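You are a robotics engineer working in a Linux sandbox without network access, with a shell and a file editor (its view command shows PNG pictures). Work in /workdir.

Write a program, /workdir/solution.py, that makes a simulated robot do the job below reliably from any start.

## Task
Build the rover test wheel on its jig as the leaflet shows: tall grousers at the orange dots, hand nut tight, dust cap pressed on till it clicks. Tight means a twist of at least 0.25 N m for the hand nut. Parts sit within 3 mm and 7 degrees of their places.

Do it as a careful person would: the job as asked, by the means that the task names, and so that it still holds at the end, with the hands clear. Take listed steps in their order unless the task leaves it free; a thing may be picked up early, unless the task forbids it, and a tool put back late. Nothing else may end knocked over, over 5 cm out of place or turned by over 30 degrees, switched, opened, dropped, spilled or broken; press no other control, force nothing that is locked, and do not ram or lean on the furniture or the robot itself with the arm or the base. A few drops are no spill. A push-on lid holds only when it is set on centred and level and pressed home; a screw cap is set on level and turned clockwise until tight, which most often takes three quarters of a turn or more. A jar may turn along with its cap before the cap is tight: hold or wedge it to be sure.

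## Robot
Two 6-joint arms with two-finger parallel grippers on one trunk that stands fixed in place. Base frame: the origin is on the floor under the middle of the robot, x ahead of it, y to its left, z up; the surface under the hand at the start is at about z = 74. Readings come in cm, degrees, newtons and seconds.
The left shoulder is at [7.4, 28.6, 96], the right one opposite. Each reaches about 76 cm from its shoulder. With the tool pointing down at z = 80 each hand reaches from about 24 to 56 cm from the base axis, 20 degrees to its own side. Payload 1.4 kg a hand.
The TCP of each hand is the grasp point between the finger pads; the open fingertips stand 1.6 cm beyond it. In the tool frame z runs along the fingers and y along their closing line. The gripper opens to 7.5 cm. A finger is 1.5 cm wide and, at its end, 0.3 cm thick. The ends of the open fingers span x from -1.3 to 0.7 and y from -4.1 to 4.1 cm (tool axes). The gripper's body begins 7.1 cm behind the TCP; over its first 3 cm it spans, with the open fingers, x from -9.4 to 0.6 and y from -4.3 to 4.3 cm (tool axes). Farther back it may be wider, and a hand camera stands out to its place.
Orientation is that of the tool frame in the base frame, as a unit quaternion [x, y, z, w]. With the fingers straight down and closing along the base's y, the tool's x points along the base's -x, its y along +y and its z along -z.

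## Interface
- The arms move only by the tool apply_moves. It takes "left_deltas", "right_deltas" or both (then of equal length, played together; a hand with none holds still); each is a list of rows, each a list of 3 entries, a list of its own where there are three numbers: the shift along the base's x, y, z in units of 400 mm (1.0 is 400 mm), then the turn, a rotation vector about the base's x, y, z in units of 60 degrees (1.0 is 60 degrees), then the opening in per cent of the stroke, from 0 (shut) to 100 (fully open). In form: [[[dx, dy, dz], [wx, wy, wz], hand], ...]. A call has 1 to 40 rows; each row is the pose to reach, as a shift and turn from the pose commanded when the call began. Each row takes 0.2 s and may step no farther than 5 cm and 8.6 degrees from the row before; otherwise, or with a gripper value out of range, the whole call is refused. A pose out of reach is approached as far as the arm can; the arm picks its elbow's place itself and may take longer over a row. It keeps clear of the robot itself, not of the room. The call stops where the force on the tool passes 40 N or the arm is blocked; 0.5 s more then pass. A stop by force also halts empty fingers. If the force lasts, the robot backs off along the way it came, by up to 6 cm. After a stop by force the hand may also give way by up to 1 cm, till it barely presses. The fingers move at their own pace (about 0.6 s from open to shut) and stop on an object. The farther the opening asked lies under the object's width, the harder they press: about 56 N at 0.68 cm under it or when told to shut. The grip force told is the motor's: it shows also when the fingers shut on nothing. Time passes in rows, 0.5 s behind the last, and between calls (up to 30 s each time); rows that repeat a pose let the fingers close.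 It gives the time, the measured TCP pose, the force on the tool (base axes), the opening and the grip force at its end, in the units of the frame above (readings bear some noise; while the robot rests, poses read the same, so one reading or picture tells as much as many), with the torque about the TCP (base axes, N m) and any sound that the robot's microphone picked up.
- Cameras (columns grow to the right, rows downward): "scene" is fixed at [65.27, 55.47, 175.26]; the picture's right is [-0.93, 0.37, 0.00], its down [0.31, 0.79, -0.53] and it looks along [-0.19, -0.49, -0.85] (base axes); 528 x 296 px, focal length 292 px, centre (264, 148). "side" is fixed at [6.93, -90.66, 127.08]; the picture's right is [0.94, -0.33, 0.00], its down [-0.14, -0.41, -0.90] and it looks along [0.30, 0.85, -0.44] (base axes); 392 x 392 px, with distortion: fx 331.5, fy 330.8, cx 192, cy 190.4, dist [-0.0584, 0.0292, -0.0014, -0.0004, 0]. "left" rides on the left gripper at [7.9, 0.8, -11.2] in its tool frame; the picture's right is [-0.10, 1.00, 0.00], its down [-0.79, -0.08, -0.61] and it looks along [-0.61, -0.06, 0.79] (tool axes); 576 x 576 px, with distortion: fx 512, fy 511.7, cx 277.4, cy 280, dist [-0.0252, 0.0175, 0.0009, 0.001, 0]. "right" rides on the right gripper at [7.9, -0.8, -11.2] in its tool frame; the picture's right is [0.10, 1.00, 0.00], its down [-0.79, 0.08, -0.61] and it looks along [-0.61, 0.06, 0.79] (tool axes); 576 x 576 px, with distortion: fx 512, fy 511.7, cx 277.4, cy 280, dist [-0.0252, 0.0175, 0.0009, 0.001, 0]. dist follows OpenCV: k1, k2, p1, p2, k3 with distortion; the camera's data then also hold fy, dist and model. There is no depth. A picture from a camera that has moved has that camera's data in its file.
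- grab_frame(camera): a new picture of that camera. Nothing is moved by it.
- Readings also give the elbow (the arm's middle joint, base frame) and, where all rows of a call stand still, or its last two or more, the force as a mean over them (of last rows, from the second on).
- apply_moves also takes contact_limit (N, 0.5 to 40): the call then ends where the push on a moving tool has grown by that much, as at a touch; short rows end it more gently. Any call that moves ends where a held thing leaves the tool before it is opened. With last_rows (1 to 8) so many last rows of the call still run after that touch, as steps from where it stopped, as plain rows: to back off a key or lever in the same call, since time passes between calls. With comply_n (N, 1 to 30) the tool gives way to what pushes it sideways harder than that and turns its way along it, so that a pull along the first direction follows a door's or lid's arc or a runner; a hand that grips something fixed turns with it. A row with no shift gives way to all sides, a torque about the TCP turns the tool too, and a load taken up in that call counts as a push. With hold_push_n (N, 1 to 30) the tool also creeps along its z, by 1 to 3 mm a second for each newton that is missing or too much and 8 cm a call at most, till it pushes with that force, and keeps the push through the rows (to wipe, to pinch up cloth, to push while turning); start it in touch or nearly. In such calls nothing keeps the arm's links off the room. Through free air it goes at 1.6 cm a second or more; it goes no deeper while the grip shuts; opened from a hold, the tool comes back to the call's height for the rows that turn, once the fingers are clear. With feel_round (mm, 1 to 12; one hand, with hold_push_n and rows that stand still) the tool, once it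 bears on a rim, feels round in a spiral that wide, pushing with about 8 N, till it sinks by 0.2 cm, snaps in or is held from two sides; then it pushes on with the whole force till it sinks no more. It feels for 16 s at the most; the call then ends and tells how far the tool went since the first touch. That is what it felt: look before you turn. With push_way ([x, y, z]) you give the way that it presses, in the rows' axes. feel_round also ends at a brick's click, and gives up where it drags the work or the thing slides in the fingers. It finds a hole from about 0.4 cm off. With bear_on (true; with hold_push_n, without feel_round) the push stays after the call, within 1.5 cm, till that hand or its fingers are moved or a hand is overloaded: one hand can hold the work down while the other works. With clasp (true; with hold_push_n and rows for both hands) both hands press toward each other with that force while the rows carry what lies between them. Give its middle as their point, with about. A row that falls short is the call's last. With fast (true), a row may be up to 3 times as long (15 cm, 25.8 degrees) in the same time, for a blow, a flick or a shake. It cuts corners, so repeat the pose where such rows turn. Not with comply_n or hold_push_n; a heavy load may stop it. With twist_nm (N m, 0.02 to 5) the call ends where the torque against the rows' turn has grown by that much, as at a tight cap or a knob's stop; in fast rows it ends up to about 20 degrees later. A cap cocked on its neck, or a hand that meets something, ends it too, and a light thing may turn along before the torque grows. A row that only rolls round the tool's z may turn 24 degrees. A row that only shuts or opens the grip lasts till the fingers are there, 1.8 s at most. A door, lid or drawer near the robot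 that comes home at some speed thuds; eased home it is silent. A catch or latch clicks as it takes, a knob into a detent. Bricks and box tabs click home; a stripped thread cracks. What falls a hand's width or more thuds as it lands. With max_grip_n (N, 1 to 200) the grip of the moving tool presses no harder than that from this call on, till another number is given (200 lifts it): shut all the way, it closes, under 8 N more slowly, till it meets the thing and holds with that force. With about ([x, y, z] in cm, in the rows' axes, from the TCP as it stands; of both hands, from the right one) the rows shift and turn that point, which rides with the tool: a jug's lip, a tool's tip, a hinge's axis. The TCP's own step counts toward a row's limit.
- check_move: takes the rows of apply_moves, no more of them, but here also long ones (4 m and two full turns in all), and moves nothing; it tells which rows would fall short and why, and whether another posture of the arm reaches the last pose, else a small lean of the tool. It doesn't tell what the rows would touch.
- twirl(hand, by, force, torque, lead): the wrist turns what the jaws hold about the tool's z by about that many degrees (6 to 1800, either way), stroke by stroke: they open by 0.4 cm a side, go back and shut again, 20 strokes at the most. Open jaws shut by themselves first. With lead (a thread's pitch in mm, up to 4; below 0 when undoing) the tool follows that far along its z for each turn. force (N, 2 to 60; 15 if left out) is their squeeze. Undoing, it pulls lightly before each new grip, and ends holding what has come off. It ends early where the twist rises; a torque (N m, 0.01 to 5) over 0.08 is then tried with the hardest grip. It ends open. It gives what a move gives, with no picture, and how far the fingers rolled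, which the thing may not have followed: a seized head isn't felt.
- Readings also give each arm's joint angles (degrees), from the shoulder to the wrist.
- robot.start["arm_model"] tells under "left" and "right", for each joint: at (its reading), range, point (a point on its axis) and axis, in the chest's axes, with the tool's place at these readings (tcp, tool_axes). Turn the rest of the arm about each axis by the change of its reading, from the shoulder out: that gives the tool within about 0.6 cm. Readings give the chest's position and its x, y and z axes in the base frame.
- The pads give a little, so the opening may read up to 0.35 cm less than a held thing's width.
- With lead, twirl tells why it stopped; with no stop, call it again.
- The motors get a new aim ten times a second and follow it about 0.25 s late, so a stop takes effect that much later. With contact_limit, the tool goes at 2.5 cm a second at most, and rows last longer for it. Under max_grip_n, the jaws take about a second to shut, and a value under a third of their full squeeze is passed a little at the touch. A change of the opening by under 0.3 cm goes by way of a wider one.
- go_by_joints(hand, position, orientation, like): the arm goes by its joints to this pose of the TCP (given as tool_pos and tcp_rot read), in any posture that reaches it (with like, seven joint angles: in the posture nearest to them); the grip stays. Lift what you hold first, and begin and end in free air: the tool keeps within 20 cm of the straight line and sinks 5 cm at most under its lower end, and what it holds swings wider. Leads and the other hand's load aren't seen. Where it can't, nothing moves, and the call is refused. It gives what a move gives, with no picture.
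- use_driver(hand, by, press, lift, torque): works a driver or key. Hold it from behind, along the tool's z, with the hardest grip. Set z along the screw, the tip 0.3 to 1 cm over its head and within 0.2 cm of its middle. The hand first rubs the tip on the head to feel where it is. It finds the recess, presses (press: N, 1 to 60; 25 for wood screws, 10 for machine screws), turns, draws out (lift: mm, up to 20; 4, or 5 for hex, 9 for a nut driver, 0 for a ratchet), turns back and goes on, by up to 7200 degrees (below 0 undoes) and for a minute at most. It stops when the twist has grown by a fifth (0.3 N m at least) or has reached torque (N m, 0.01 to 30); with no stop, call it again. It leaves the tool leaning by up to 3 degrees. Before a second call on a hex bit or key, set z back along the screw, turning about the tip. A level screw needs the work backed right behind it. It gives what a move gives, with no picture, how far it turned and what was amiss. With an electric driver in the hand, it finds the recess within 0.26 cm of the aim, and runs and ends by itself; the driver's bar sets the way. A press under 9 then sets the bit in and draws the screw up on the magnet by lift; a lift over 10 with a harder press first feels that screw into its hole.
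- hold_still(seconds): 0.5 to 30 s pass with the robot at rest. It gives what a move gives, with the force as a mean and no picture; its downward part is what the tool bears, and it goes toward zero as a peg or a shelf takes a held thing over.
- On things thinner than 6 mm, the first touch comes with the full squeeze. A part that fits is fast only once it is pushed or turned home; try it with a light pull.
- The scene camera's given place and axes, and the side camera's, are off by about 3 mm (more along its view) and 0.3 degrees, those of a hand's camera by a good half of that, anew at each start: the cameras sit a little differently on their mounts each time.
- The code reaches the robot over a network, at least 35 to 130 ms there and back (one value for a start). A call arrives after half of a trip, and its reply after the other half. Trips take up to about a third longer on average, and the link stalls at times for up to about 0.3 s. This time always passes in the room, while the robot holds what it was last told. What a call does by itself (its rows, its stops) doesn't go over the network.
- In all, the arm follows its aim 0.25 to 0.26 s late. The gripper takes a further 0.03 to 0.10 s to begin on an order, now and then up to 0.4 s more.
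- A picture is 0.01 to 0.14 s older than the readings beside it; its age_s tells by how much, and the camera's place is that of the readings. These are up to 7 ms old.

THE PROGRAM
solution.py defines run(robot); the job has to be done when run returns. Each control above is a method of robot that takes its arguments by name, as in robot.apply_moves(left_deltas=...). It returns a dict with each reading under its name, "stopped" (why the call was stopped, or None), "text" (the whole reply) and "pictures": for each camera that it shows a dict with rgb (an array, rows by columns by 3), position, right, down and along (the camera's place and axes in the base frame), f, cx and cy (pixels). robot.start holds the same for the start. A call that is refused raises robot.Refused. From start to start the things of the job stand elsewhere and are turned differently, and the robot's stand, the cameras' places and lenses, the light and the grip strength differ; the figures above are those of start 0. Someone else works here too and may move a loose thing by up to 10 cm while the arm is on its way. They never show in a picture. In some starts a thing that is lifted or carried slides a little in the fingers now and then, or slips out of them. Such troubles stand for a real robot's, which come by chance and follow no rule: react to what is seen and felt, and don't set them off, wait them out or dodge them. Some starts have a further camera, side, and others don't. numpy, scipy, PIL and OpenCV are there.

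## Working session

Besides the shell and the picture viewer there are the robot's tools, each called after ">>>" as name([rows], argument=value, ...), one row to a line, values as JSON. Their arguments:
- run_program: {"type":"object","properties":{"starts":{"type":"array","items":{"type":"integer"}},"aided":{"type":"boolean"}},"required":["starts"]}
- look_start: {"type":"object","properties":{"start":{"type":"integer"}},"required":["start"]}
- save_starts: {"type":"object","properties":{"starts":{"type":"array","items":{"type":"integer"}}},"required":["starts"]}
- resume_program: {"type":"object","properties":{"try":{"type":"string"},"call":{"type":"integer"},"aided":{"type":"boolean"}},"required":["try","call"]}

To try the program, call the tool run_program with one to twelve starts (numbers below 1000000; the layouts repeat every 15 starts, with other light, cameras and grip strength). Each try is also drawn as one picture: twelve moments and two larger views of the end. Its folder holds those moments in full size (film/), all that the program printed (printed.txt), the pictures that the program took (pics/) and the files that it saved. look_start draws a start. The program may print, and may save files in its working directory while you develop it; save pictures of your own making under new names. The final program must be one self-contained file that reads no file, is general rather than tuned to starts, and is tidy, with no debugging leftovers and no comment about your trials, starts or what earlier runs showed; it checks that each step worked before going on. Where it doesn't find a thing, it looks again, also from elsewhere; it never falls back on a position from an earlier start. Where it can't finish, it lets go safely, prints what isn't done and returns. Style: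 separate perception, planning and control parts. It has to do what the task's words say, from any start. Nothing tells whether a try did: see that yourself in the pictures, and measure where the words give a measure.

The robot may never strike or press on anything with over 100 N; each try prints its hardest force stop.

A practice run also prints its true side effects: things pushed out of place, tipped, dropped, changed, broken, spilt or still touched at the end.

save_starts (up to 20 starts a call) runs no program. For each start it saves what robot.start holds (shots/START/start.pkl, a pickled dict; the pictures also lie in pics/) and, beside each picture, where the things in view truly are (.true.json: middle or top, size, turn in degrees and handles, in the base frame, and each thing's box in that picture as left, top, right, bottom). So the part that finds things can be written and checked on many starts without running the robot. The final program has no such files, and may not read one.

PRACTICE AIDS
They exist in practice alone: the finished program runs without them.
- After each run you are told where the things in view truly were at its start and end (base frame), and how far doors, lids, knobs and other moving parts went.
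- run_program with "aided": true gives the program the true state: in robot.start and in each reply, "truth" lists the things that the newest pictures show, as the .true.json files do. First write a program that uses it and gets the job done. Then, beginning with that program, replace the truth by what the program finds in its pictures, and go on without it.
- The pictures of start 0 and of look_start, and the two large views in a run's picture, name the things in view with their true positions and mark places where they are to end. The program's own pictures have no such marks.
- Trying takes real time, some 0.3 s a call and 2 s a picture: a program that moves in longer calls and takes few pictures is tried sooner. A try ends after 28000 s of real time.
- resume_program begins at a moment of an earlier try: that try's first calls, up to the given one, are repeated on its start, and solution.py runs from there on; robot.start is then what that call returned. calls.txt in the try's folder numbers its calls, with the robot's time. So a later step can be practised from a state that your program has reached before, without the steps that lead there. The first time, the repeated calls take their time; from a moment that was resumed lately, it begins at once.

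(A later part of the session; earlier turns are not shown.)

```bash
cd /workdir && sed -n 1,290p src/e_bench.py
```

```text
# ======================================================================================
# Perception: where the hands truly are
# ======================================================================================

class Calibration:
    """A Kalman filter over the errors of both arms' readings and over the jig's place.

    An arm's error is made of joint offsets, the joints' sag under weight, the way the hand is
    mounted, a drift that holds only near the posture in which it was seen, and the place of its foot.
    """

    OFFSET, SAG, MOUNT, DRIFT, FOOT = (np.arange(6) + 6 * k for k in range(5))
    FIRST = {"left": 0, "right": 30}
    JIG = np.arange(60, 63)
    DRIFT_SIGMA, DRIFT_RANGE = np.array([0.12, 0.08, 0.09, 0.15, 0.15, 0.15]), 25.0
    SIGMA = np.r_[0.8, 0.8, 0.8, 3.0, 2.2, 2.5, 0.01, 0.05, 0.05, 0.3, 0.3, 0.3, [0.1] * 3, [0.3] * 3,
                  DRIFT_SIGMA, [0.25] * 3, 0.3, 0.4, 0.05]

    def __init__(self, readings, jig_pose):
        self.chains = {side: Kinematics(side, readings) for side in SIDES}
        self.seen_at = {side: np.zeros(6) for side in SIDES}
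        # With the hand pointing down before the shoulder, its position is read nearly right, whatever the offsets.
        chain, rest = self.chains["left"], np.array([0, 0, 0, 90.0, 0, 0])
        shifts = chain.forward(rest)[:3, :3] @ chain.jacobian(rest)[:3]
        causes = np.diag(self.SIGMA)
        causes[np.ix_(self.FOOT[:3], self.OFFSET)] = -shifts * self.SIGMA[self.OFFSET]
        self.arm_covariance = causes @ causes.T
        self.covariance = block_diag(self.arm_covariance, self.arm_covariance, np.diag([1.0, 1.0, 8.0]) ** 2)
        arm = np.zeros(len(self.SIGMA))
        arm[self.SAG], arm[self.FOOT] = (0, 0.04, 0.05, 0.45, 0.6, 0.5), (0, 0, -0.1, 0, -0.75, 0)
        self.state = np.r_[arm, arm, jig_pose[:2, 3], yaw_of(jig_pose)]

    @property
    def jig_pose(self):
        x, y, yaw = self.state[self.JIG]
        return shift(x, y, MAT_Z) @ turn(Z, yaw)

    def entries(self, side):
        return slice(self.FIRST[side], self.FIRST[side] + len(self.SIGMA))

    def memory(self, side, joints):
        return np.exp(-norm(joints - self.seen_at[side], axis=-1, keepdims=True) / self.DRIFT_RANGE)

    def joint_errors(self, side, joints, load):
        state = self.state[self.FIRST[side]:]
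        return (state[self.OFFSET] + state[self.SAG] * self.chains[side].gravity(joints, load)
                + state[self.DRIFT] * self.memory(side, joints))

    def mount(self, side):
        return nudge(self.state[self.FIRST[side] + self.MOUNT])

    def foot(self, side):
        base = self.chains[side].base
        return base @ nudge(self.state[self.FIRST[side] + self.FOOT]) @ inv(base)

    def tool(self, side, joints, load):
        """The true tool pose at these joint readings."""
        true = joints + self.joint_errors(side, joints, load)
        return self.foot(side) @ self.chains[side].forward(true) @ self.mount(side)

    def joints(self, side, tool, load):
        """The joint readings at which the tool is truly at this pose."""
        true = self.chains[side].inverse(inv(self.foot(side)) @ tool @ inv(self.mount(side)))
        return true - self.joint_errors(side, true - self.joint_errors(side, true, load), load)

    def move_on(self, side, joints):
        """Lets the drift fade on the way to a new posture."""
        drift, keep = self.FIRST[side] + self.DRIFT, 0.95 * self.memory(side, joints)[0]
        self.state[drift] *= keep
        self.covariance[drift] *= keep
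        self.covariance[:, drift] *= keep
        self.covariance[drift, drift] += (1 - keep ** 2) * self.DRIFT_SIGMA ** 2
        self.seen_at[side] = joints

    def sensitivity(self, view, pose, on_jig):
        """How a part at this pose seems to move in the view with each entry of the state."""
        chain = self.chains[view.side]
        jacobian = chain.jacobian(view.joints + self.joint_errors(view.side, view.joints, view.load))
        tool = np.hstack([jacobian, jacobian * chain.gravity(view.joints, view.load), np.eye(6), jacobian,
                          adjoint(inv(view.tool) @ chain.base)])
        rows = np.zeros((6, len(self.state)))
        rows[:, self.entries(view.side)] = -adjoint(inv(pose) @ view.tool) @ tool
        if on_jig:
            rows[:, self.JIG] = adjoint(inv(pose) @ shift(*self.jig_pose[:3, 3]))[:, [0, 1, 5]]
        return rows

    def spread(self, view, pose, on_jig=False):
        rows = self.sensitivity(view, pose, on_jig)
        return rows @ self.covariance @ rows.T

    def place(self, view):
        """Gives a hand camera's view its true pose."""
        view.set_tool(self.tool(view.side, view.joints, view.load))

    def learn(self, view, fit, expected, slack, on_jig):
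        """Takes in the fit of a part that lies at the expected pose, give or take the slack."""
        relative, seat = inv(view.pose) @ fit.pose, inv(self.jig_pose) @ expected
        rows = self.sensitivity(view, expected, on_jig)
        noise = inv(fit.information + np.eye(6) * 1e-4) + np.diag([0.02] * 3 + [0.04] * 3) ** 2 + slack
        surprise = offset(inv(expected) @ fit.pose)
        note("    surprise", surprise @ inv(rows @ self.covariance @ rows.T + noise) @ surprise)
        if surprise @ inv(rows @ self.covariance @ rows.T + noise) @ surprise > 60:
            # The filter has been too sure of this arm.
            entries = self.entries(view.side)
            self.covariance[entries, entries] += 0.1 * self.arm_covariance
        gain = self.covariance @ rows.T @ inv(rows @ self.covariance @ rows.T + noise)
        before = self.state.copy()
        for _ in range(3):
            expected = self.jig_pose @ seat if on_jig else expected
            surprise = offset(inv(expected) @ view.pose @ relative) + rows @ (self.state - before)
            self.state = before + gain @ surprise
            self.place(view)
        self.covariance -= gain @ rows @ self.covariance
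        fit.pose = view.pose @ relative


class HandView(View):
    """A picture from a hand's camera, with the fingers in it."""

    def __init__(self, picture, side, joints, camera, opening, load):
        super().__init__(picture)
        self.side, self.joints, self.camera, self.opening, self.load = side, joints, camera, opening, load
        self.last_row = int(0.74 * self.size[1])
        self.set_tool(self.pose @ inv(camera))

    def set_tool(self, tool):
        self.tool, self.pose = tool, tool @ self.camera
        self.hand = [Thing(shape, tool @ shift(y=sign * self.opening / 2)) for sign, shape in FINGERS.items()]


def camera_on_hand(view):
    """The camera's true pose in the tool frame, from the open fingertips in its picture; or None."""
    view.hand = []
    fit = Fit(view, FINGERTIPS, view.tool, spread_of([0.2] * 3 + [0.1] * 3), radii=(12, 8, 5, 3, 2, 2))
    view.set_tool(view.tool)
    return inv(fit.pose) @ view.pose if fit.support > 0.65 else None


# ======================================================================================
# Perception: the bench
# ======================================================================================

def fixture(name, solid, seat=None):
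    return Thing(Shape(name, [solid]), np.eye(4), seat)


class Bench:
    """All that is known to stand before the robot. The mat and its fittings go with the jig."""

    MAT_X, MAT_Y = (-21.5, 12.5), (-46.0, 46.0)

    def __init__(self, jig_pose):
        self.jig = Thing(JIG, jig_pose, seat=np.eye(4))
        self.mounted, self.loose = [], []
        x, y = jig_pose[:2, 3]
        self.chart = Chart((x - 32, x + 17), (y - 58, y + 58))
        self.floors = [fixture("mat", box(self.MAT_X, self.MAT_Y, (-6, 0)), shift()),
                       fixture("table", box((10, 130), (-90, 90), (60, TABLE_Z)))]
        self.holders = Thing(HOLDERS, jig_pose, seat=np.eye(4))
        self.post = fixture("washer's post", prism([(1.1, 0), (1.1, WASHER_POST), (0.4, WASHER_POST + 0.7)]),
                            shift(7.5, -18.5))
        self.fittings = [self.holders, self.post]
        backdrop = Convex([(x, y, z) for x, z in ((13.2, -5), (13.2, 8), (30, 27), (70, 27), (70, -5)) for y in (-80, 80)])
        self.platform = fixture("robot's platform", box((-10, 16.2), (-43.3, 43.3), (79.8, 86.2)))
        self.furniture = [fixture("leaflet and tray", backdrop, shift()), self.platform,
                          fixture("robot's mast", box((-9, -1), (-4, 4), (86, 180)))]
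        self.set_jig(jig_pose)

    def set_jig(self, pose):
        for thing in self.wheel + self.floors + self.fittings + self.furniture:
            if thing.seat is not None:
                thing.pose = pose @ thing.seat

    @property
    def wheel(self):
        return [self.jig, *self.mounted]

    @property
    def landmark(self):
        """The topmost large part on the jig."""
        return [thing for thing in self.wheel if thing.shape in (JIG, DRUM, COVER)][-1]

    @property
    def things(self):
        return self.wheel + self.loose

    def obstacles(self):
        return self.things + self.fittings + self.furniture

    def find(self, shape, among=None):
        return [thing for thing in (self.loose if among is None else among) if thing.shape is shape]

    def forget(self, thing):
        self.loose = [other for other in self.loose if other is not thing]

    def seat_pose(self, seat):
        """Where a seat is; a grouser's goes with the drum, which has some play."""
        if seat.shape not in GROUSERS:
            return self.jig.pose @ seat.pose
        drum = self.find(DRUM, self.mounted)[0]
        mouth = drum.pose @ inv(drum.seat) @ shift(z=GROUSER_HALF) @ seat.pose
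        return shift(*mouth[:3, 3]) @ turn(Z, yaw_of(mouth)) @ shift(z=-GROUSER_HALF)

    def off_mat(self, points):
        """How far points lie beyond the mat's edge; below zero for those over the mat."""
        local = (np.asarray(points)[..., :2] - self.jig.pose[:2, 3]) @ self.jig.pose[:2, :2]
        low, high = np.transpose([self.MAT_X, self.MAT_Y])
        return np.maximum(low - local, local - high).max(-1)

    def perches(self, shape):
        """The wide parts on which a fallen part of this shape may rest, each with the height of its top."""
        return [(thing, thing.pose[Z, 3] + PERCHES[thing.shape]) for thing in self.things
                if thing.shape in PERCHES and thing.shape is not shape]

    def floors_behind(self, view, pixel, fallen):
        """The heights of the floors on which a small part seen at this pixel may rest."""
        beyond = self.off_mat(view.point_at(pixel, MAT_Z + 1.5))
        floors = [z for z, possible in ((MAT_Z, beyond < 3), (TABLE_Z, beyond > -3)) if possible]
        return floors + [z for thing, z in self.perches(None)
                         if fallen and norm((view.point_at(pixel, z + 0.8) - thing.middle)[:2]) < 10.5]

    def can_rest(self, thing, floor):
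        if floor != TABLE_Z:
            return self.off_mat(thing.middle) < 0.7
        return self.off_mat(transform(thing.pose, thing.shape.corners)).min() > -0.7 and self.off_mat(thing.middle) < 6

    def zone_points(self, spacing, z):
        """Points over the mat and over the strip of table before it and beside it."""
        step = round(spacing / self.chart.step)
        points = self.chart.points[::step, ::step].reshape(-1, 2)
        points = points[(self.off_mat(points) < 5) & (points[:, X] < self.jig.pose[X, 3] + self.MAT_X[1])]
        return np.c_[points, np.full(len(points), z)]

    def zone(self, view):
        """The pixels in which loose parts are looked for."""
        mask = np.zeros(view.image.shape[:2], np.uint8)
        for z in (TABLE_Z, MAT_Z + 3):
            pixels = view.project(self.zone_points(0.25, z))
            mask[tuple(pixels[view.contains(pixels)].astype(int).T[::-1])] = 1
        return (cv2.dilate(mask, np.ones((15, 15), np.uint8)) > 0) | view.covered(thing for thing, _ in self.perches(None))


class Eyes:
    """Keeps the calibration and the bench up to date from pictures."""

    COLOURED = {"orange": (TALL,), "blue": (SHORT,), "yellow": (SPACER, CAP), "red": (NUT,)}
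    # How far a part on the jig may lie from its seat: across, up, tilt and yaw.
    PLAY = {JIG: (0.01, 0.01, 0.01, 0.01), DRUM: (0.05, 0.08, 0.4, 2.0), COVER: (0.05, 0.08, 0.4, 2.0)}

    def __init__(self, calibration, bench):
        self.calibration, self.bench = calibration, bench
        # Parts of these shapes may have fallen: they may lie any way up, on other parts or against them.
        self.fallen = set()

    def reseat(self):
        self.bench.set_jig(self.calibration.jig_pose)

    def radii(self, view, shape, pose, spread):
        """Search radii, in pixels, that fall from what the spread allows to the finest."""
        sigma = math.sqrt(np.trace(spread[:3, :3]) + np.trace(spread[3:, 3:]) * (shape.radius * RAD) ** 2)
        first = np.clip(1.5 * sigma * view.focal[0] / distance(pose, view.pose), 5, 20)
        return (*np.geomspace(first, 2, 3 + int(first / 5)), 2)

    def fit(self, view, shape, guess, slack, others=(), on_jig=False):
        spread = slack + self.calibration.spread(view, guess, on_jig)
        return Fit(view, shape, guess, spread, others, self.radii(view, shape, guess, spread))

    def sight_jig(self, view):
        """Finds the bare jig, however far off the readings are, and learns from it."""
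        jig, slack = self.bench.jig, spread_of([0.01] * 6)
        x, y = jig.pose[:2, 3]
        spread = self.calibration.spread(view, jig.pose, True)
        guesses = [jig.pose]
        if np.trace(spread[:3, :3]) > 0.5 ** 2:
            places = guess_flat(view, JIG, Chart((x - 16, x + 16), (y - 16, y + 16)), MAT_Z, count=1)
            yaws = np.arange(0, 72, 12) if spread[5, 5] > 5 ** 2 else [yaw_of(jig.pose)]
            guesses += [pose @ turn(Z, wrap(yaw, 72)) for _, pose in places for yaw in yaws]
        fits = [Fit(view, JIG, guess, spread, radii=(14, 10, 7, 5, 3, 2, 2)) for guess in guesses]
        best = persist(view, max(fits, key=lambda fit: fit.count), spread, (), 0.9)
        note("  jig", best.support, best.seen)
        if best.support < 0.82 or best.seen < 0.35:
            return False
        if spread[5, 5] > 5 ** 2:
            best.pose = JIG.turned_like(best.pose, jig.pose)
            self.calibration.state[Calibration.JIG[2]] = yaw_of(best.pose)
        self.calibration.learn(view, best, self.calibration.jig_pose, slack, True)
        self.reseat()
        return True
```

```bash
cd /workdir && sed -n 290,543p src/e_bench.py
```

```text
        return True

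    def sight_holders(self, view, held=()):
        """Learns from the holders, if the view shows enough of them."""
        self.reseat()
        pose, slack = self.bench.jig.pose, spread_of([0.04] * 6)
        spread = slack + self.calibration.spread(view, pose, True)
        fit = Fit(view, HOLDERS, pose, spread, self.bench.things + list(held), (16, 11, 7, 5, 3, 2, 2))
        if fit.support > 0.7 and fit.count > 70:
            self.calibration.learn(view, fit, pose, slack, True)
            self.reseat()
        note("  holders", fit.support, fit.count, offset(inv(pose) @ fit.pose))

    def sight_wheel(self, view, held=()):
        """Fits the topmost large part on the jig and learns from it. Gives the part, or None."""
        self.reseat()
        thing = self.bench.landmark
        slack = level_spread(thing.shape, thing.pose, *self.PLAY[thing.shape])
        others = [other for other in self.bench.things if other is not thing] + list(held)
        fit = self.fit(view, thing.shape, thing.pose, slack, others, True)
        least = 20 if fit.support > 0.7 else 60
        fit = persist(view, fit, slack + 9 * self.calibration.spread(view, thing.pose, True), others, 0.7)
        note("  wheel", fit.support, fit.count, least)
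        if fit.support < 0.7 or fit.count < least:
            return None
        self.calibration.learn(view, fit, thing.pose, slack, True)
        self.reseat()
        thing.pose = fit.pose
        return thing

    def leaning(self, view, shape, guess, others):
        """The fit of a part that may lean on something, begun from a rough guess."""
        spread = level_spread(shape, guess, 1.5, 1.0, 20.0, 20.0) + self.calibration.spread(view, guess)
        fit = Fit(view, shape, guess, spread, others, (14, 10, 7, 5, 3, 2, 2))
        fit = persist(view, fit, spread, others, 0.9, swing=min(50 / shape.radius, 15))
        # It cannot lie lower than the floor, so it is that much nearer to the camera.
        thing = Thing(shape, fit.pose)
        floor = MAT_Z if self.bench.off_mat(thing.middle) < -shape.radius else TABLE_Z
        sunk, sight = floor - transform(fit.pose, shape.corners)[:, Z].min(), view.pose[:3, 3] - thing.middle
        fit.pose = shift(*sight * max(sunk, 0) / sight[Z]) @ fit.pose
        fit.support *= 1 - np.clip(sunk - 0.5, 0, 1)
        return fit

    def spot_flat(self, view, shape, chart=None):
        """The best fit of a loose drum, cover or washer in the view, or None."""
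        bench, chart = self.bench, chart or self.bench.chart
        others = [thing for thing in bench.things if thing.shape is not shape or thing.seat is not None]
        count = 20 if shape is WASHER and shape in self.fallen else 3
        guesses = [pose for _, pose in guess_flat(view, shape, chart, MAT_Z, others, count)]
        rough = guesses[:3]
        if shape is WASHER:
            raised = [pose for _, pose in guess_flat(view, shape, chart, MAT_Z + WASHER_POST, others)]
            guesses = ([pose for pose in guesses if distance(pose, bench.post.pose) > 2.8]
                       + [pose for pose in raised if distance(pose, bench.post.pose) < 2.5])
        known = [thing.pose for thing in bench.find(shape)]
        fits = [self.fit(view, shape, pose, level_spread(shape, pose, 0.4, 0.05, 0.1, 4.0), others)
                for pose in guesses + known if bench.off_mat(pose[:3, 3]) < 2]
        fit = max(fits, key=lambda fit: fit.count * fit.support, default=None)
        if fit and fit.support > 0.25:
            slack = level_spread(shape, fit.guess, 1.0, 0.05, 0.1, 8.0)
            fits.append(persist(view, fit, slack + self.calibration.spread(view, fit.guess), others, 0.7))
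        if shape in self.fallen and not any(fit.seen > 0.3 and fit.support > 0.8 for fit in fits):
            for thing, z in bench.perches(shape):
                around = Chart(thing.middle[X] + np.array([-14, 14]), thing.middle[Y] + np.array([-14, 14]))
                rough += [pose for _, pose in guess_flat(view, shape, around, z, count=2)]
            leaning = [self.leaning(view, shape, pose, others) for pose in rough + known if bench.off_mat(pose[:3, 3]) < 6]
            fits += [fit for fit in leaning if fit.support > (0.78 if shape is WASHER else 0.6)]
        fits = [fit for fit in fits if fit.seen > 0.3 and fit.support > (0.7 if shape is WASHER else 0.45)]
        return max(fits, key=lambda fit: fit.support * math.sqrt(fit.seen), default=None)

    def learn_level(self, view, fit):
        """Learns from a part that lies flat on the mat, if it is large and shows well."""
        if fit.shape is WASHER or fit.shape in self.fallen or fit.support < 0.7:
            return
        expected = shift(*fit.pose[:2, 3], MAT_Z) @ turn(Z, yaw_of(fit.pose))
        self.calibration.learn(view, fit, expected, level_spread(fit.shape, expected, 5, 0.03, 0.05, 20), False)

    def field(self, view, colour):
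        """Where a colour shows that is not that of the wheel."""
        bench = self.bench
        drums = bench.find(DRUM, bench.things)
        if self.fallen.intersection(self.COLOURED[colour]):
            misleading = view.blocked([thing for thing in bench.wheel if thing.shape.colour]
                                      + [Thing(DOTS, drum.pose) for drum in drums])
            if colour == "blue":
                misleading |= view.covered([bench.jig], 4) & view.uncovered(drums, 4)
        else:
            misleading = view.blocked(bench.wheel + drums)
        others = [thing for thing in bench.loose if thing.shape.colour not in (colour, None)]
        return colour_field(view, colour, misleading, [*others, bench.holders])

    def rate(self, view, field, fit, floor, trust=1.0):
        """How well a fit explains a blob, its quality from 0 to 1, and the part; None if it will not do."""
        thing = Thing(fit.shape, fit.pose)
        hits, misses = agreement(view, field, thing)
        if fit.support < 0.55 or hits < (0.3 if fit.support > 0.75 else 0.5) or misses > 0.3 * hits or not self.bench.can_rest(thing, floor):
            return None
        # A grouser's outline may fit either way round; what was seen before tips the balance.
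        if fit.shape in GROUSERS and any(map(thing.resembles, self.bench.loose)):
            trust *= 1.4
        return trust * fit.count * fit.support / (1 + fit.error), fit.support * fit.seen, thing

    def explain(self, view, shapes, field, blob, others):
        """The part that explains a coloured blob best, with a quality from 0 to 1; or None."""
        bench, pixel, fallen = self.bench, np.argwhere(blob).mean(0)[::-1], self.fallen.intersection(shapes)
        # From close by, a part's size in the picture may tell its height better than the arm's readings do.
        close = blob.sum() > 2500
        doubt = 5 if close else 1
        sigma = math.sqrt(doubt * self.calibration.spread(view, shift(*view.point_at(pixel, MAT_Z + 1.5)))[Z, Z])
        lifts = sigma * np.array([0, -1, 1, -2, 2] if close and sigma > 0.2 else [0])
        others = [*others, bench.holders] + [thing for thing in bench.things
                                             if thing.seat is not None or thing.shape not in shapes]
        stances = [[Thing(shape, pose) for pose in shape.rests(stance, 15)]
                   for shape in shapes for stance in range(len(shape.stances))
                   if stance == 0 or shape in GROUSERS or shape in fallen]
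        groups, count = (stances, 5) if fallen else ([sum(stances, [])], 12 if close else 5)
        options, rough = [], []
        for floor, rests in itertools.product(bench.floors_behind(view, pixel, fallen), groups):
            guesses = guess_coloured(view, rests, field, blob, floor + lifts, count)
            rough += [(guess, floor) for guess in guesses[:1]]
            for guess in guesses:
                slack = level_spread(guess.shape, guess.pose, 0.3, 0.05, 0.3, 10.0)
                spread = slack + doubt * self.calibration.spread(view, guess.pose)
                fit = Fit(view, guess.shape, guess.pose, spread, others, (8, 6, 4, 2.5, 2) if close else (6, 4, 2.5, 2))
                options.append(self.rate(view, field, fit, floor))
        if blob.sum() > 500 and not any(option and option[1] > 0.8 for option in options):
            rough += [(thing, MAT_Z) for thing in bench.loose if norm(view.project([thing.middle])[0] - pixel) < 40]
            options += [self.rate(view, field, self.leaning(view, guess.shape, guess.pose, others), floor, 0.8)
                        for guess, floor in rough if guess.shape in fallen]
        return max(filter(None, options), key=lambda option: option[0], default=(None,))[1:] or None

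    def spot_coloured(self, view, colour, field):
        """The loose parts of a colour that the view shows, each with the quality of its fit."""
        field, found = field.copy(), []
        count, labels = cv2.connectedComponents(np.uint8(field > 0))
        for label in np.unique(labels[self.bench.zone(view) & (labels > 0)]):
            blob, others = labels == label, []
            while 120 < blob.sum() < 40000:
                best = self.explain(view, self.COLOURED[colour], field, blob, others)
                if best is None:
                    break
                found.append(best)
                others.append(best[1])
                covered = view.covered(others[-1:], 2)
                field[covered] = 0
                rest = cv2.morphologyEx(np.uint8(blob & ~covered), cv2.MORPH_OPEN, np.ones((5, 5), np.uint8)) > 0
                blob = rest if rest.sum() < 0.9 * blob.sum() else rest & False
        return found

    def take_stock(self, views, wanted):
        """Finds the wanted loose parts, given as a count for each shape, in views of the whole bench."""
        bench = self.bench
        bench.loose = []
        for shape in (DRUM, COVER, WASHER):
            fits = [(self.spot_flat(view, shape), view) for view in views if wanted[shape]]
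            fits = [(fit, view) for fit, view in fits if fit]
            if fits:
                fit, view = max(fits, key=lambda pair: pair[0].support * math.sqrt(pair[0].seen))
                bench.loose.append(Thing(shape, fit.pose))
        for colour, shapes in self.COLOURED.items():
            if not any(wanted[shape] for shape in shapes):
                continue
            fields = [self.field(view, colour) for view in views]
            options = []
            for view, field in zip(views, fields):
                for quality, thing in self.spot_coloured(view, colour, field):
                    votes = np.sum([agreement(v, f, thing) for v, f in zip(views, fields)], axis=0)
                    options.append((quality + (votes[0] - 2 * votes[1]) / (votes.sum() + 0.5), thing))
            for score, thing in sorted(options, key=lambda option: -option[0]):
                alone = all(norm(thing.middle - other.middle) > 2.2 for other in bench.loose if other.shape.colour)
                if score > 0.6 and alone and len(bench.find(thing.shape)) < wanted[thing.shape]:
                    bench.loose.append(thing)

    def refresh(self, view, colour):
        """Brings the loose parts of a colour up to date with a view. Gives those that it shows."""
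        bench, shown = self.bench, []
        field = self.field(view, colour)
        found = [thing for quality, thing in self.spot_coloured(view, colour, field) if quality > 0.5]
        for thing in [thing for thing in bench.loose if thing.shape.colour == colour]:
            twins = [new for new in found if new.shape is thing.shape and norm(new.middle - thing.middle) < 2]
            hits, misses = agreement(view, field, thing)
            if twins:
                thing.pose = thing.shape.turned_like(twins[0].pose, thing.pose)
                found.remove(twins[0])
                shown.append(thing)
            elif misses > 0.25 and misses > 4 * hits:
                bench.forget(thing)
        bench.loose += found
        return shown + found

    def sight_kind(self, view, shape, near=None):
        """Brings the loose parts of a shape up to date. Gives those that the view shows."""
        if shape.colour:
            return self.refresh(view, shape.colour)
        chart = None if near is None else Chart(near[X] + np.array([-24, 24]), near[Y] + np.array([-24, 24]))
        fit = self.spot_flat(view, shape, chart)
        if fit is None:
            return []
        self.learn_level(view, fit)
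        if not self.bench.find(shape):
            self.bench.loose.append(Thing(shape, fit.pose))
        thing = self.bench.find(shape)[0]
        thing.pose = shape.turned_like(fit.pose, thing.pose)
        return [thing]

    def sight_held(self, view, held):
        """Measures where a part, given in the tool frame, sits in the fingers. Tells whether it could."""
        pinch = shift(*PAD)
        slack = spread_of((0.25, 0.1, 0.25, 1.0, 3.0, 2.0), inv(held.pose) @ pinch)

        def attempt(slide, radii=(12, 8, 5, 3, 2, 2)):
            guess = view.tool @ pinch @ slide @ inv(pinch) @ held.pose
            return Fit(view, held.shape, guess, slack, self.bench.wheel, radii)

        best = attempt(np.eye(4))
        if best.support < 0.8:
            wide = attempt(np.eye(4), (20, 14, 9, 6, 4, 3, 2, 2))
            best = wide if wide.support > best.support + 0.03 else best
            down = -view.tool[2, :3]
            slides = [shift(*(down * drop)) @ turn(Y, swing) for drop in (0, 0.6) for swing in (-20, -10, 0, 10, 20)]
            slid = max(map(attempt, slides), key=lambda fit: fit.count * fit.support)
            best = slid if slid.support > best.support + 0.15 else best
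        note("  held", round(best.support, 2), best.count, offset(inv(view.tool @ held.pose) @ best.pose))
        if best.support < 0.45 or best.count < 20:
            return None
        held.pose = inv(view.tool) @ best.pose
        return best

    def sight_seated(self, view, thing, highest):
        """How far over its seat a part on the jig stands, up to the highest; None if it does not show."""
        shape, others = thing.shape, [other for other in self.bench.things if other is not thing]
        slack = level_spread(shape, thing.pose, 0.07, 0.3, 1.0, 2.0)
        fits = [self.fit(view, shape, shift(z=lift) @ thing.pose, slack, others, True)
                for lift in np.arange(0, highest + 0.3, 0.5)]
        fits = [fit for fit in fits if norm((fit.pose - thing.pose)[:2, 3]) < 0.4]
        best = max(fits, key=lambda fit: fit.count * fit.support ** 2, default=None)
        note("  seated", shape.name, best and (round(best.support, 2), best.count, offset(inv(thing.pose) @ best.pose)))
        if best is None or best.support < 0.55 or best.count < 15:
            return 0.0 if shape in GROUSERS and self.is_flush(view, thing) else None
        return (best.pose - thing.pose)[Z, 3]

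    def is_flush(self, view, grouser):
        """Whether a grouser's colour shows in the mouth of its slot, and not above it."""
        end = np.vstack([np.linspace((0.17, -0.55, 0), (0.17, 0.55, 0), 8),
                         np.linspace((0.8, 0, 0), (grouser.shape.high[X] - 0.2, 0, 0), 8)])
        colour, shares = cv2.dilate(np.uint8(view.coloured(grouser.shape.colour)), np.ones((3, 3), np.uint8)), []
        for z in (GROUSER_HALF - 0.05, GROUSER_HALF + 0.6):
            points = end + (0, 0, z)
            pixels = view.project(transform(grouser.pose, points))
            shown = view.contains(pixels) & in_sight(view.pose[:3, 3], grouser, points, [*view.hand, self.bench.jig], 0.05)
            if shown.sum() < 8:
                return False
            shares.append(view.sample(colour, pixels[None, shown]).mean())
        return shares[0] > 0.55 > shares[1]
```

```bash
cd /workdir && sed -n 1,290p src/f_planning.py
```

```text
# ======================================================================================
# Planning: grips
# ======================================================================================

TILTS, LEANS = np.arange(-60, 46, 7.5), np.arange(-55, 41, 5.0)
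GROUSER_GRIP_DEPTH = 1.8


class Grip:
    """A pinch of a part: the tool's pose in the part's frame, and the part's width there."""

    def __init__(self, point, heading, tilt, width, cost=0.0, frame=np.eye(4), press=0.0):
        """The pads meet over the point, with the fingertips down at its height.

        The hand leans by the tilt: below zero it points along the heading with its camera low.
        """
        tool = turn(Z, heading) @ turn(Y, tilt) @ DOWN
        pad, *tips = transform(tool, [PAD, (FINGER_FRONT, 0, 1.6), (FINGER[0][1], 0, 1.6)])
        lowest = min(tip[Z] for tip in tips)
        self.pose = inv(frame) @ shift(*np.subtract(point, (pad[X], pad[Y], lowest))) @ tool
        self.width, self.opening, self.press = width, width and max(width, HEAD_WIDTH) + 1.5, press
        self.cost = cost + abs(tilt + 20) / 80

    def holds(self, opening):
        """Whether shut fingers that read this opening have the part between them."""
        return max(self.width - 0.55, 0.14) < opening < self.width + 0.35


def grips_for(shape, stance):
    """The ways to pinch a part that rests in this stance, but for those that its symmetries give."""
    length, height = shape.high[X], shape.high[Z]
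    if shape is DRUM:
        return [Grip((4.7, 0, height - 1.7), heading, tilt, 1.4, cost)
                for heading, cost in ((180, 0.0), (0, 1.0)) for tilt in TILTS]
    if shape is COVER:
        return [Grip((0, 0, 0.5), heading, tilt, 4.76) for heading in range(0, 72, 18) for tilt in TILTS]
    if shape not in GROUSERS and stance == 1:
        return [Grip((share * height, 0, -0.7), heading, tilt, 2 * length, frame=ON_ITS_RIM)
                for share in (0.6, 0.75) for heading in (0, 180) for tilt in LEANS]
    if shape not in GROUSERS and stance == 2:
        return [Grip((0, 0, 0.2 - height), 0, tilt, 2 * length, frame=UPSIDE_DOWN) for tilt in LEANS]
    if shape not in GROUSERS:
        levels = {WASHER: ((-0.45, 0.0), (0.0, 1.0)), NUT: ((0.45, 0.0),)}.get(shape, ((0.2, 0.0),))
        return [Grip((0, 0, z), 0, tilt, 2 * length, cost) for z, cost in levels for tilt in TILTS]
    if stance == 0:
        z = height - GROUSER_GRIP_DEPTH
        ways = [((0.2, 0, z), 0, HEAD_WIDTH, 0.4), ((0.2, 0, z), 180, HEAD_WIDTH, 0.2),
                ((length / 2, 0, z), 90, length, 0.0), ((length / 2, 0, z), -90, length, 0.0)]
        return [Grip(point, heading, tilt, width, cost) for point, heading, width, cost in ways for tilt in TILTS]
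    grips = []
    for sign, tilt, along in itertools.product((1, -1), LEANS, (-1.5, 0.0, 1.5)):
        if stance == 1:
            grips.append(Grip((along, 0, length - 1.55), 90 - 90 * sign, tilt, BLADE_WIDTH, frame=turn(Y, -90)))
        else:
            grips.append(Grip((length / 2, along, -0.15), 90 * sign, tilt, length, frame=turn(X, 90), press=0.3))
    return grips


class Place:
    """A pose where a part is taken up or let go, and how far the tool has to rise from there.

    The tool rises straight up, but from a `sheltered` place it draws back along its fingers.
    """

    def __init__(self, pose, rise, thing=None, seat=None, drop=0.0, sheltered=False):
        self.pose, self.rise, self.thing, self.seat, self.drop = pose, rise, thing, seat, drop
        self.sheltered, self.cost = sheltered, (drop - seat.drops[0]) / 2 if seat else 0.0


def way_up(tools, sheltered):
    """How the tool moves for each cm that it rises."""
    return np.where(np.expand_dims(sheltered, -1), tools[..., :3, Z] / tools[..., Z, Z, None], (0, 0, 1))


class Transfer:
    """One pick and place. `taken` and `put` are the tool's poses in the frames of the two places."""

    def __init__(self, cost, arm, grip, source, taken, target, put):
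        self.cost, self.arm, self.grip = cost, arm, grip
        self.source, self.taken, self.target, self.put = source, taken, target, put

    @property
    def origin(self):
        """The part's pose before the transfer, turned as the grip has it."""
        return self.source.thing.pose @ self.taken @ inv(self.grip.pose)

    @property
    def twin(self):
        """The part's pose in the target's frame, turned as the grip has it."""
        return self.put @ inv(self.grip.pose)


class Shove(Transfer):
    """A transfer in which the shut fingers push the part over the mat."""

    LENGTH = 5.0


# ======================================================================================
# Planning: room for the arms
# ======================================================================================

def least_distances(centres, radii, things, cap):
    """For each row of spheres, the least distance to any of the things, up to the cap."""
    flat, spans = centres.reshape(-1, 3), np.broadcast_to(radii, centres.shape[:2]).ravel()
    gaps = np.full(len(flat), float(cap))
    low = np.flatnonzero(flat[:, Z] - spans < MAT_Z + STUD_TOP + 2 + cap)
    for thing in things:
        corners = transform(thing.pose, thing.shape.corners)
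        near = low if corners[:, Z].max() < MAT_Z + STUD_TOP + 2 else np.arange(len(flat))
        for axis in (Y, X, Z):
            values, reach = flat[near, axis], spans[near] + cap
            near = near[(values > corners[:, axis].min() - reach) & (values < corners[:, axis].max() + reach)]
        if len(near):
            found = thing.shape.distance(transform(inv(thing.pose), flat[near])) - spans[near]
            gaps[near] = np.minimum(gaps[near], found)
    return gaps.reshape(centres.shape[:2]).min(1)


def ball_gaps(centres, radii, other_centres, other_radii):
    gaps = norm(centres[..., :, None, :] - other_centres[..., None, :, :], axis=-1)
    return (gaps - radii[:, None] - other_radii).min((-1, -2))


class Planner:
    """Finds poses, routes and transfers that the arms can reach with room to spare."""

    LEAST_SLACK, STAGING_COST = 3.0, 2.5
    CLUTTER_TOP = MAT_Z + 5.5
    LINK_RADII = np.concatenate([spheres[:, 3] for spheres in LINK_BALLS.values()])
    # Fingertips may come down to the floor; the rest of the hand keeps well off it.
    FLOOR_GRACE = np.where(HAND_SLIDES == 0, -0.3, np.where(HAND_BALLS[:, Z] > 0.5, 0.7, 0.1))

    def __init__(self, bench, arms):
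        self.bench, self.arms = bench, arms
        self.random = np.random.default_rng(0)
        self.shunned, self.least_room = [], 0.3

    def spheres(self, arm, joints, opening):
        """The centres of the spheres of the hand, of the links, and of the hand where the robot reads it to be."""
        frames = arm.chain.frames(joints)
        local = HAND_BALLS[:, :3] + (np.reshape(opening, (-1, 1)) * HAND_SLIDES)[..., None] * (0, 1, 0)
        links = [transform(frames[k], spheres[:, :3]) for k, spheres in LINK_BALLS.items()]
        return transform(arm.tool_at(joints), local), np.concatenate(links, 1), transform(frames[-1], local)

    def room(self, arm, joints, opening, ignore=(), held=None, other_arm=False, cap=1.5):
        """The least distance between the arm and all else, for each row of joints."""
        hand, links, as_read = self.spheres(arm, joints, opening)
        things = [thing for thing in self.bench.obstacles() if thing not in ignore]
        radii, body, own = HAND_BALLS[:, 3], HAND_SLIDES == 0, len(LINK_BALLS[1]) + len(LINK_BALLS[2]) - 1
        head = body & (HAND_BALLS[:, Z] > -13)
        gaps = [least_distances(hand, radii + 0.3 * body, things, cap),
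                least_distances(as_read, radii + 0.2 + 0.9 * body, [self.bench.platform], cap),
                least_distances(hand + self.FLOOR_GRACE[:, None] * (0, 0, 1), radii, self.bench.floors, cap),
                least_distances(links[:, 2:], self.LINK_RADII[2:] + 0.5, things + self.bench.floors, cap),
                2 * ball_gaps(hand[:, head], radii[head], links[:, :own], self.LINK_RADII[:own] + 1.0)]
        if held:
            points = transform(arm.tool_at(joints) @ held.pose, np.unique(held.shape.corners.round(), axis=0))
            gaps.append(least_distances(points, 0.3, things + self.bench.floors, cap))
        if other_arm:
            other = self.other(arm)
            theirs = np.concatenate(self.spheres(other, other.joints[None], other.opening)[:2], 1)[0]
            big = np.r_[radii, self.LINK_RADII]
            mine = np.concatenate([hand, links], 1)
            gaps.append(ball_gaps(mine[:, big > 0.6], big[big > 0.6], theirs[big > 0.6], big[big > 0.6] + 2.0))
        return np.min(gaps, axis=0)

    def other(self, arm):
        return next(other for other in self.arms if other is not arm)

    def pose_costs(self, arm, tools, opening, rises=(0.0,), ignore=(), sheltered=False):
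        """What it costs to have the tool at each pose and risen from it; inf where it cannot be."""
        shape, ways = tools.shape[:-2], way_up(tools, sheltered).reshape(-1, 1, 3)
        tools, opening = tools.reshape(-1, 4, 4), np.broadcast_to(opening, shape).ravel()
        rises = np.broadcast_to(rises, shape + np.shape(rises)[-1:]).reshape(-1, np.shape(rises)[-1])
        live = np.flatnonzero(tools[:, 2, 2] < -0.3)
        for side, pose in self.shunned:
            if side == arm.side:
                live = live[norm((tools[live] - pose)[:, :3] * (8, 8, 8, 1), axis=(1, 2)) > 3.5]
        raised = np.repeat(tools[live, None], rises.shape[1], 1)
        raised[..., :3, 3] += rises[live, :, None] * ways[live]
        joints = arm.joints_for(raised)
        slack = arm.chain.slack(joints).min(1)
        live, joints, slack = (values[slack > self.LEAST_SLACK] for values in (live, joints, slack))
        room = np.full(len(live), np.inf)
        for level in range(rises.shape[1]):
            rows = np.flatnonzero(room > self.least_room)
            for some in np.array_split(rows, 1 + len(rows) // 1000) if len(rows) else ():
                found = self.room(arm, joints[some, level], opening[live[some]], ignore)
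                room[some] = np.minimum(room[some], found)
        stretch = np.maximum(-30 - joints[:, 0, 2], 0)
        comfort = np.maximum(12 - slack, 0) / 10 + stretch / 15 + np.abs(joints[:, 0, 4:]) @ (1 / 150, 1 / 250)
        costs = np.full(len(tools), np.inf)
        costs[live] = np.where(room > self.least_room, comfort + np.maximum(1.0 - room, 0), np.inf)
        return costs.reshape(shape)

    def room_at(self, arm, tool, opening, ignore=()):
        """The room that the arm has with the tool at a pose; -inf if it does not reach there."""
        joints = arm.joints_for(tool[None])
        return self.room(arm, joints, opening, ignore)[0] if arm.chain.slack(joints)[0] > 1 else -np.inf

    def raised(self, arm, joints, height):
        """Joints that lift the tool by about this much, letting it tilt a little."""
        weights = np.array([1, 1, 1, 0.1, 0.1, 0.1])
        jacobian = arm.chain.jacobian(joints) * weights[:, None]
        up = np.r_[arm.chain.forward(joints)[2, :3], 0, 0, 0]
        step = np.linalg.solve(jacobian.T @ jacobian + 0.004 * np.eye(6), jacobian.T @ up)
        return joints + step * height

    def route(self, arm, goal, opening, ignore=()):
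        """A smooth way to the goal joints, high over the parts, and the room along it."""
        start, shares = arm.joints, np.linspace(0, 1, 41)[:, None]
        low, high = np.minimum(arm.chain.LOW + 2, start), np.maximum(arm.chain.HIGH - 2, start)
        low[2] = min(arm.chain.STRETCHED + 12, start[2])
        lifts = sorted(itertools.product((0, 5, 11, 18, 28), repeat=2), key=lambda pair: sum(pair) + max(pair))
        detours = [(self.raised(arm, start, a), self.raised(arm, goal, b)) for a, b in lifts]
        detours += [(self.raised(arm, start, 15) + self.random.normal(0, 18, 6),
                     self.raised(arm, goal, 15) + self.random.normal(0, 18, 6)) for _ in range(60)]
        best = None
        for count, (first, second) in enumerate(detours):
            path = np.clip((1 - shares) ** 3 * start + 3 * shares * (1 - shares) * ((1 - shares) * first + shares * second)
                           + shares ** 3 * goal, low, high)
            room = self.room(arm, path, opening, ignore, arm.held, other_arm=True, cap=4.0)
            tools = arm.tool_at(path)
            points = np.vstack([[PAD], transform(arm.held.pose, arm.held.shape.corners)]) if arm.held else [PAD]
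            height = transform(tools, points)[..., Z].min(1) - self.CLUTTER_TOP
            ways = [np.maximum(norm(tools[:, :3, 3] - tools[k, :3, 3], axis=1) - 1, 0) for k in (0, -1)]
            lack = [np.minimum(2.0, np.minimum(gap[0] + 0.25 * ways[0], gap[-1] + 0.25 * ways[1])) - gap
                    for gap in (room, height)]
            lack = max(lack[0].max(), 0.5 * lack[1].max())
            if best is None or lack < best[0] - 0.05:
                best = lack, path, room
            if best[0] < 0.2 or (count >= len(lifts) and best[0] < 0.8):
                break
        _, path, room = best
        if room.min() < min(room[0], room[-1], 0.5) - 0.25:
            raise Trouble(f"the {arm.side} arm has no free way")
        return path, room

    def viewpoints(self, arm, point, away, tilt=-10.0, heading=None):
        """Tool poses from which the camera sees the point from about this far away, best first."""
        bearing = math.degrees(math.atan2(*(point - arm.chain.base[:3, 3])[1::-1]))
        heading = bearing if heading is None else heading
        tools, costs = [], []
        for swing, lean, scale in itertools.product(range(-80, 81, 20), np.arange(-45, 31, 7.5), (0.7, 0.85, 1, 1.2)):
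            tool = turn(Z, bearing + swing) @ turn(Y, lean) @ DOWN
            seen = transform(tool @ arm.camera, [unit(np.array([0, -0.3, 1])) * away * scale])[0]
            tools.append(shift(*(point - seen)) @ tool)
            costs.append(abs(lean - tilt) / 20 + abs(wrap(bearing + swing - heading)) / 50 + 4 * abs(scale - 1))
        tools = np.array(tools)
        joints = arm.joints_for(tools)
        good = np.flatnonzero((arm.chain.slack(joints) > 6) & (tools[:, 2, 3] > self.CLUTTER_TOP + 3))
        if len(good):
            good = good[self.room(arm, joints[good], STROKE, held=arm.held, cap=4.0) > 3.0]
        return tools[good[np.argsort(np.array(costs)[good])]]

    def spread_out(self, arm, tools, count):
        """So many of the poses, as unlike in their joints as can be, in a short order."""
        joints, chosen = arm.joints_for(tools), [0]
        while len(chosen) < min(count, len(tools)):
            chosen.append(int(norm(joints[:, None] - joints[chosen], axis=2).min(1).argmax()))
        order = min(itertools.permutations(chosen[1:]),
                    key=lambda rest: np.abs(np.diff(joints[[0, *rest]], axis=0)).max(1).sum())
        return tools[[0, *order]]

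    def look_before(self, arm, tool, thing):
        """A pose from which the open hand sees the thing well and gets to the grasp quickly."""
        options = [(abs(back - 6) / 4 + abs(up - 1.5) / 3 + abs(lean) / 15,
                    shift(z=up) @ tool @ turn(Y, lean) @ shift(z=-back))
                   for back in (4.5, 6, 8, 11) for up in (0, 1.5, 3, 5) for lean in (0, -10, 10, -20, 20)]
        tools = np.array([pose for _, pose in options])
        # Seen from low down, a part does not show how it is turned.
        elevations = np.arcsin(unit((tools @ arm.camera)[:, :3, 3] - thing.middle)[:, Z]) / RAD
        costs = np.array([cost for cost, _ in options]) + np.maximum(35 - elevations, 0) / 8
        corners = transform(thing.pose, thing.shape.corners if thing.shape.radius < 5 else [thing.shape.middle])
        seen = transform(inv(tools @ arm.camera), corners)
        good = (seen[..., Y] / seen[..., Z] > -0.5).all(1) & (arm.chain.slack(arm.joints_for(tools)) > 4)
        if good.any():
            good[good] = self.room(arm, arm.joints_for(tools[good]), STROKE) > 1.2
        if good.any():
            return tools[good][costs[good].argmin()]
        views = self.viewpoints(arm, thing.middle, 24, heading=yaw_of(tool) + 180)
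        if not len(views):
            raise Trouble(f"the {arm.side} hand cannot see the {thing.shape.name}")
        return views[0]

    def best_stroke(self):
        """The arm and the grip that turn the nut farthest at one go, with its yaws before and after."""
```

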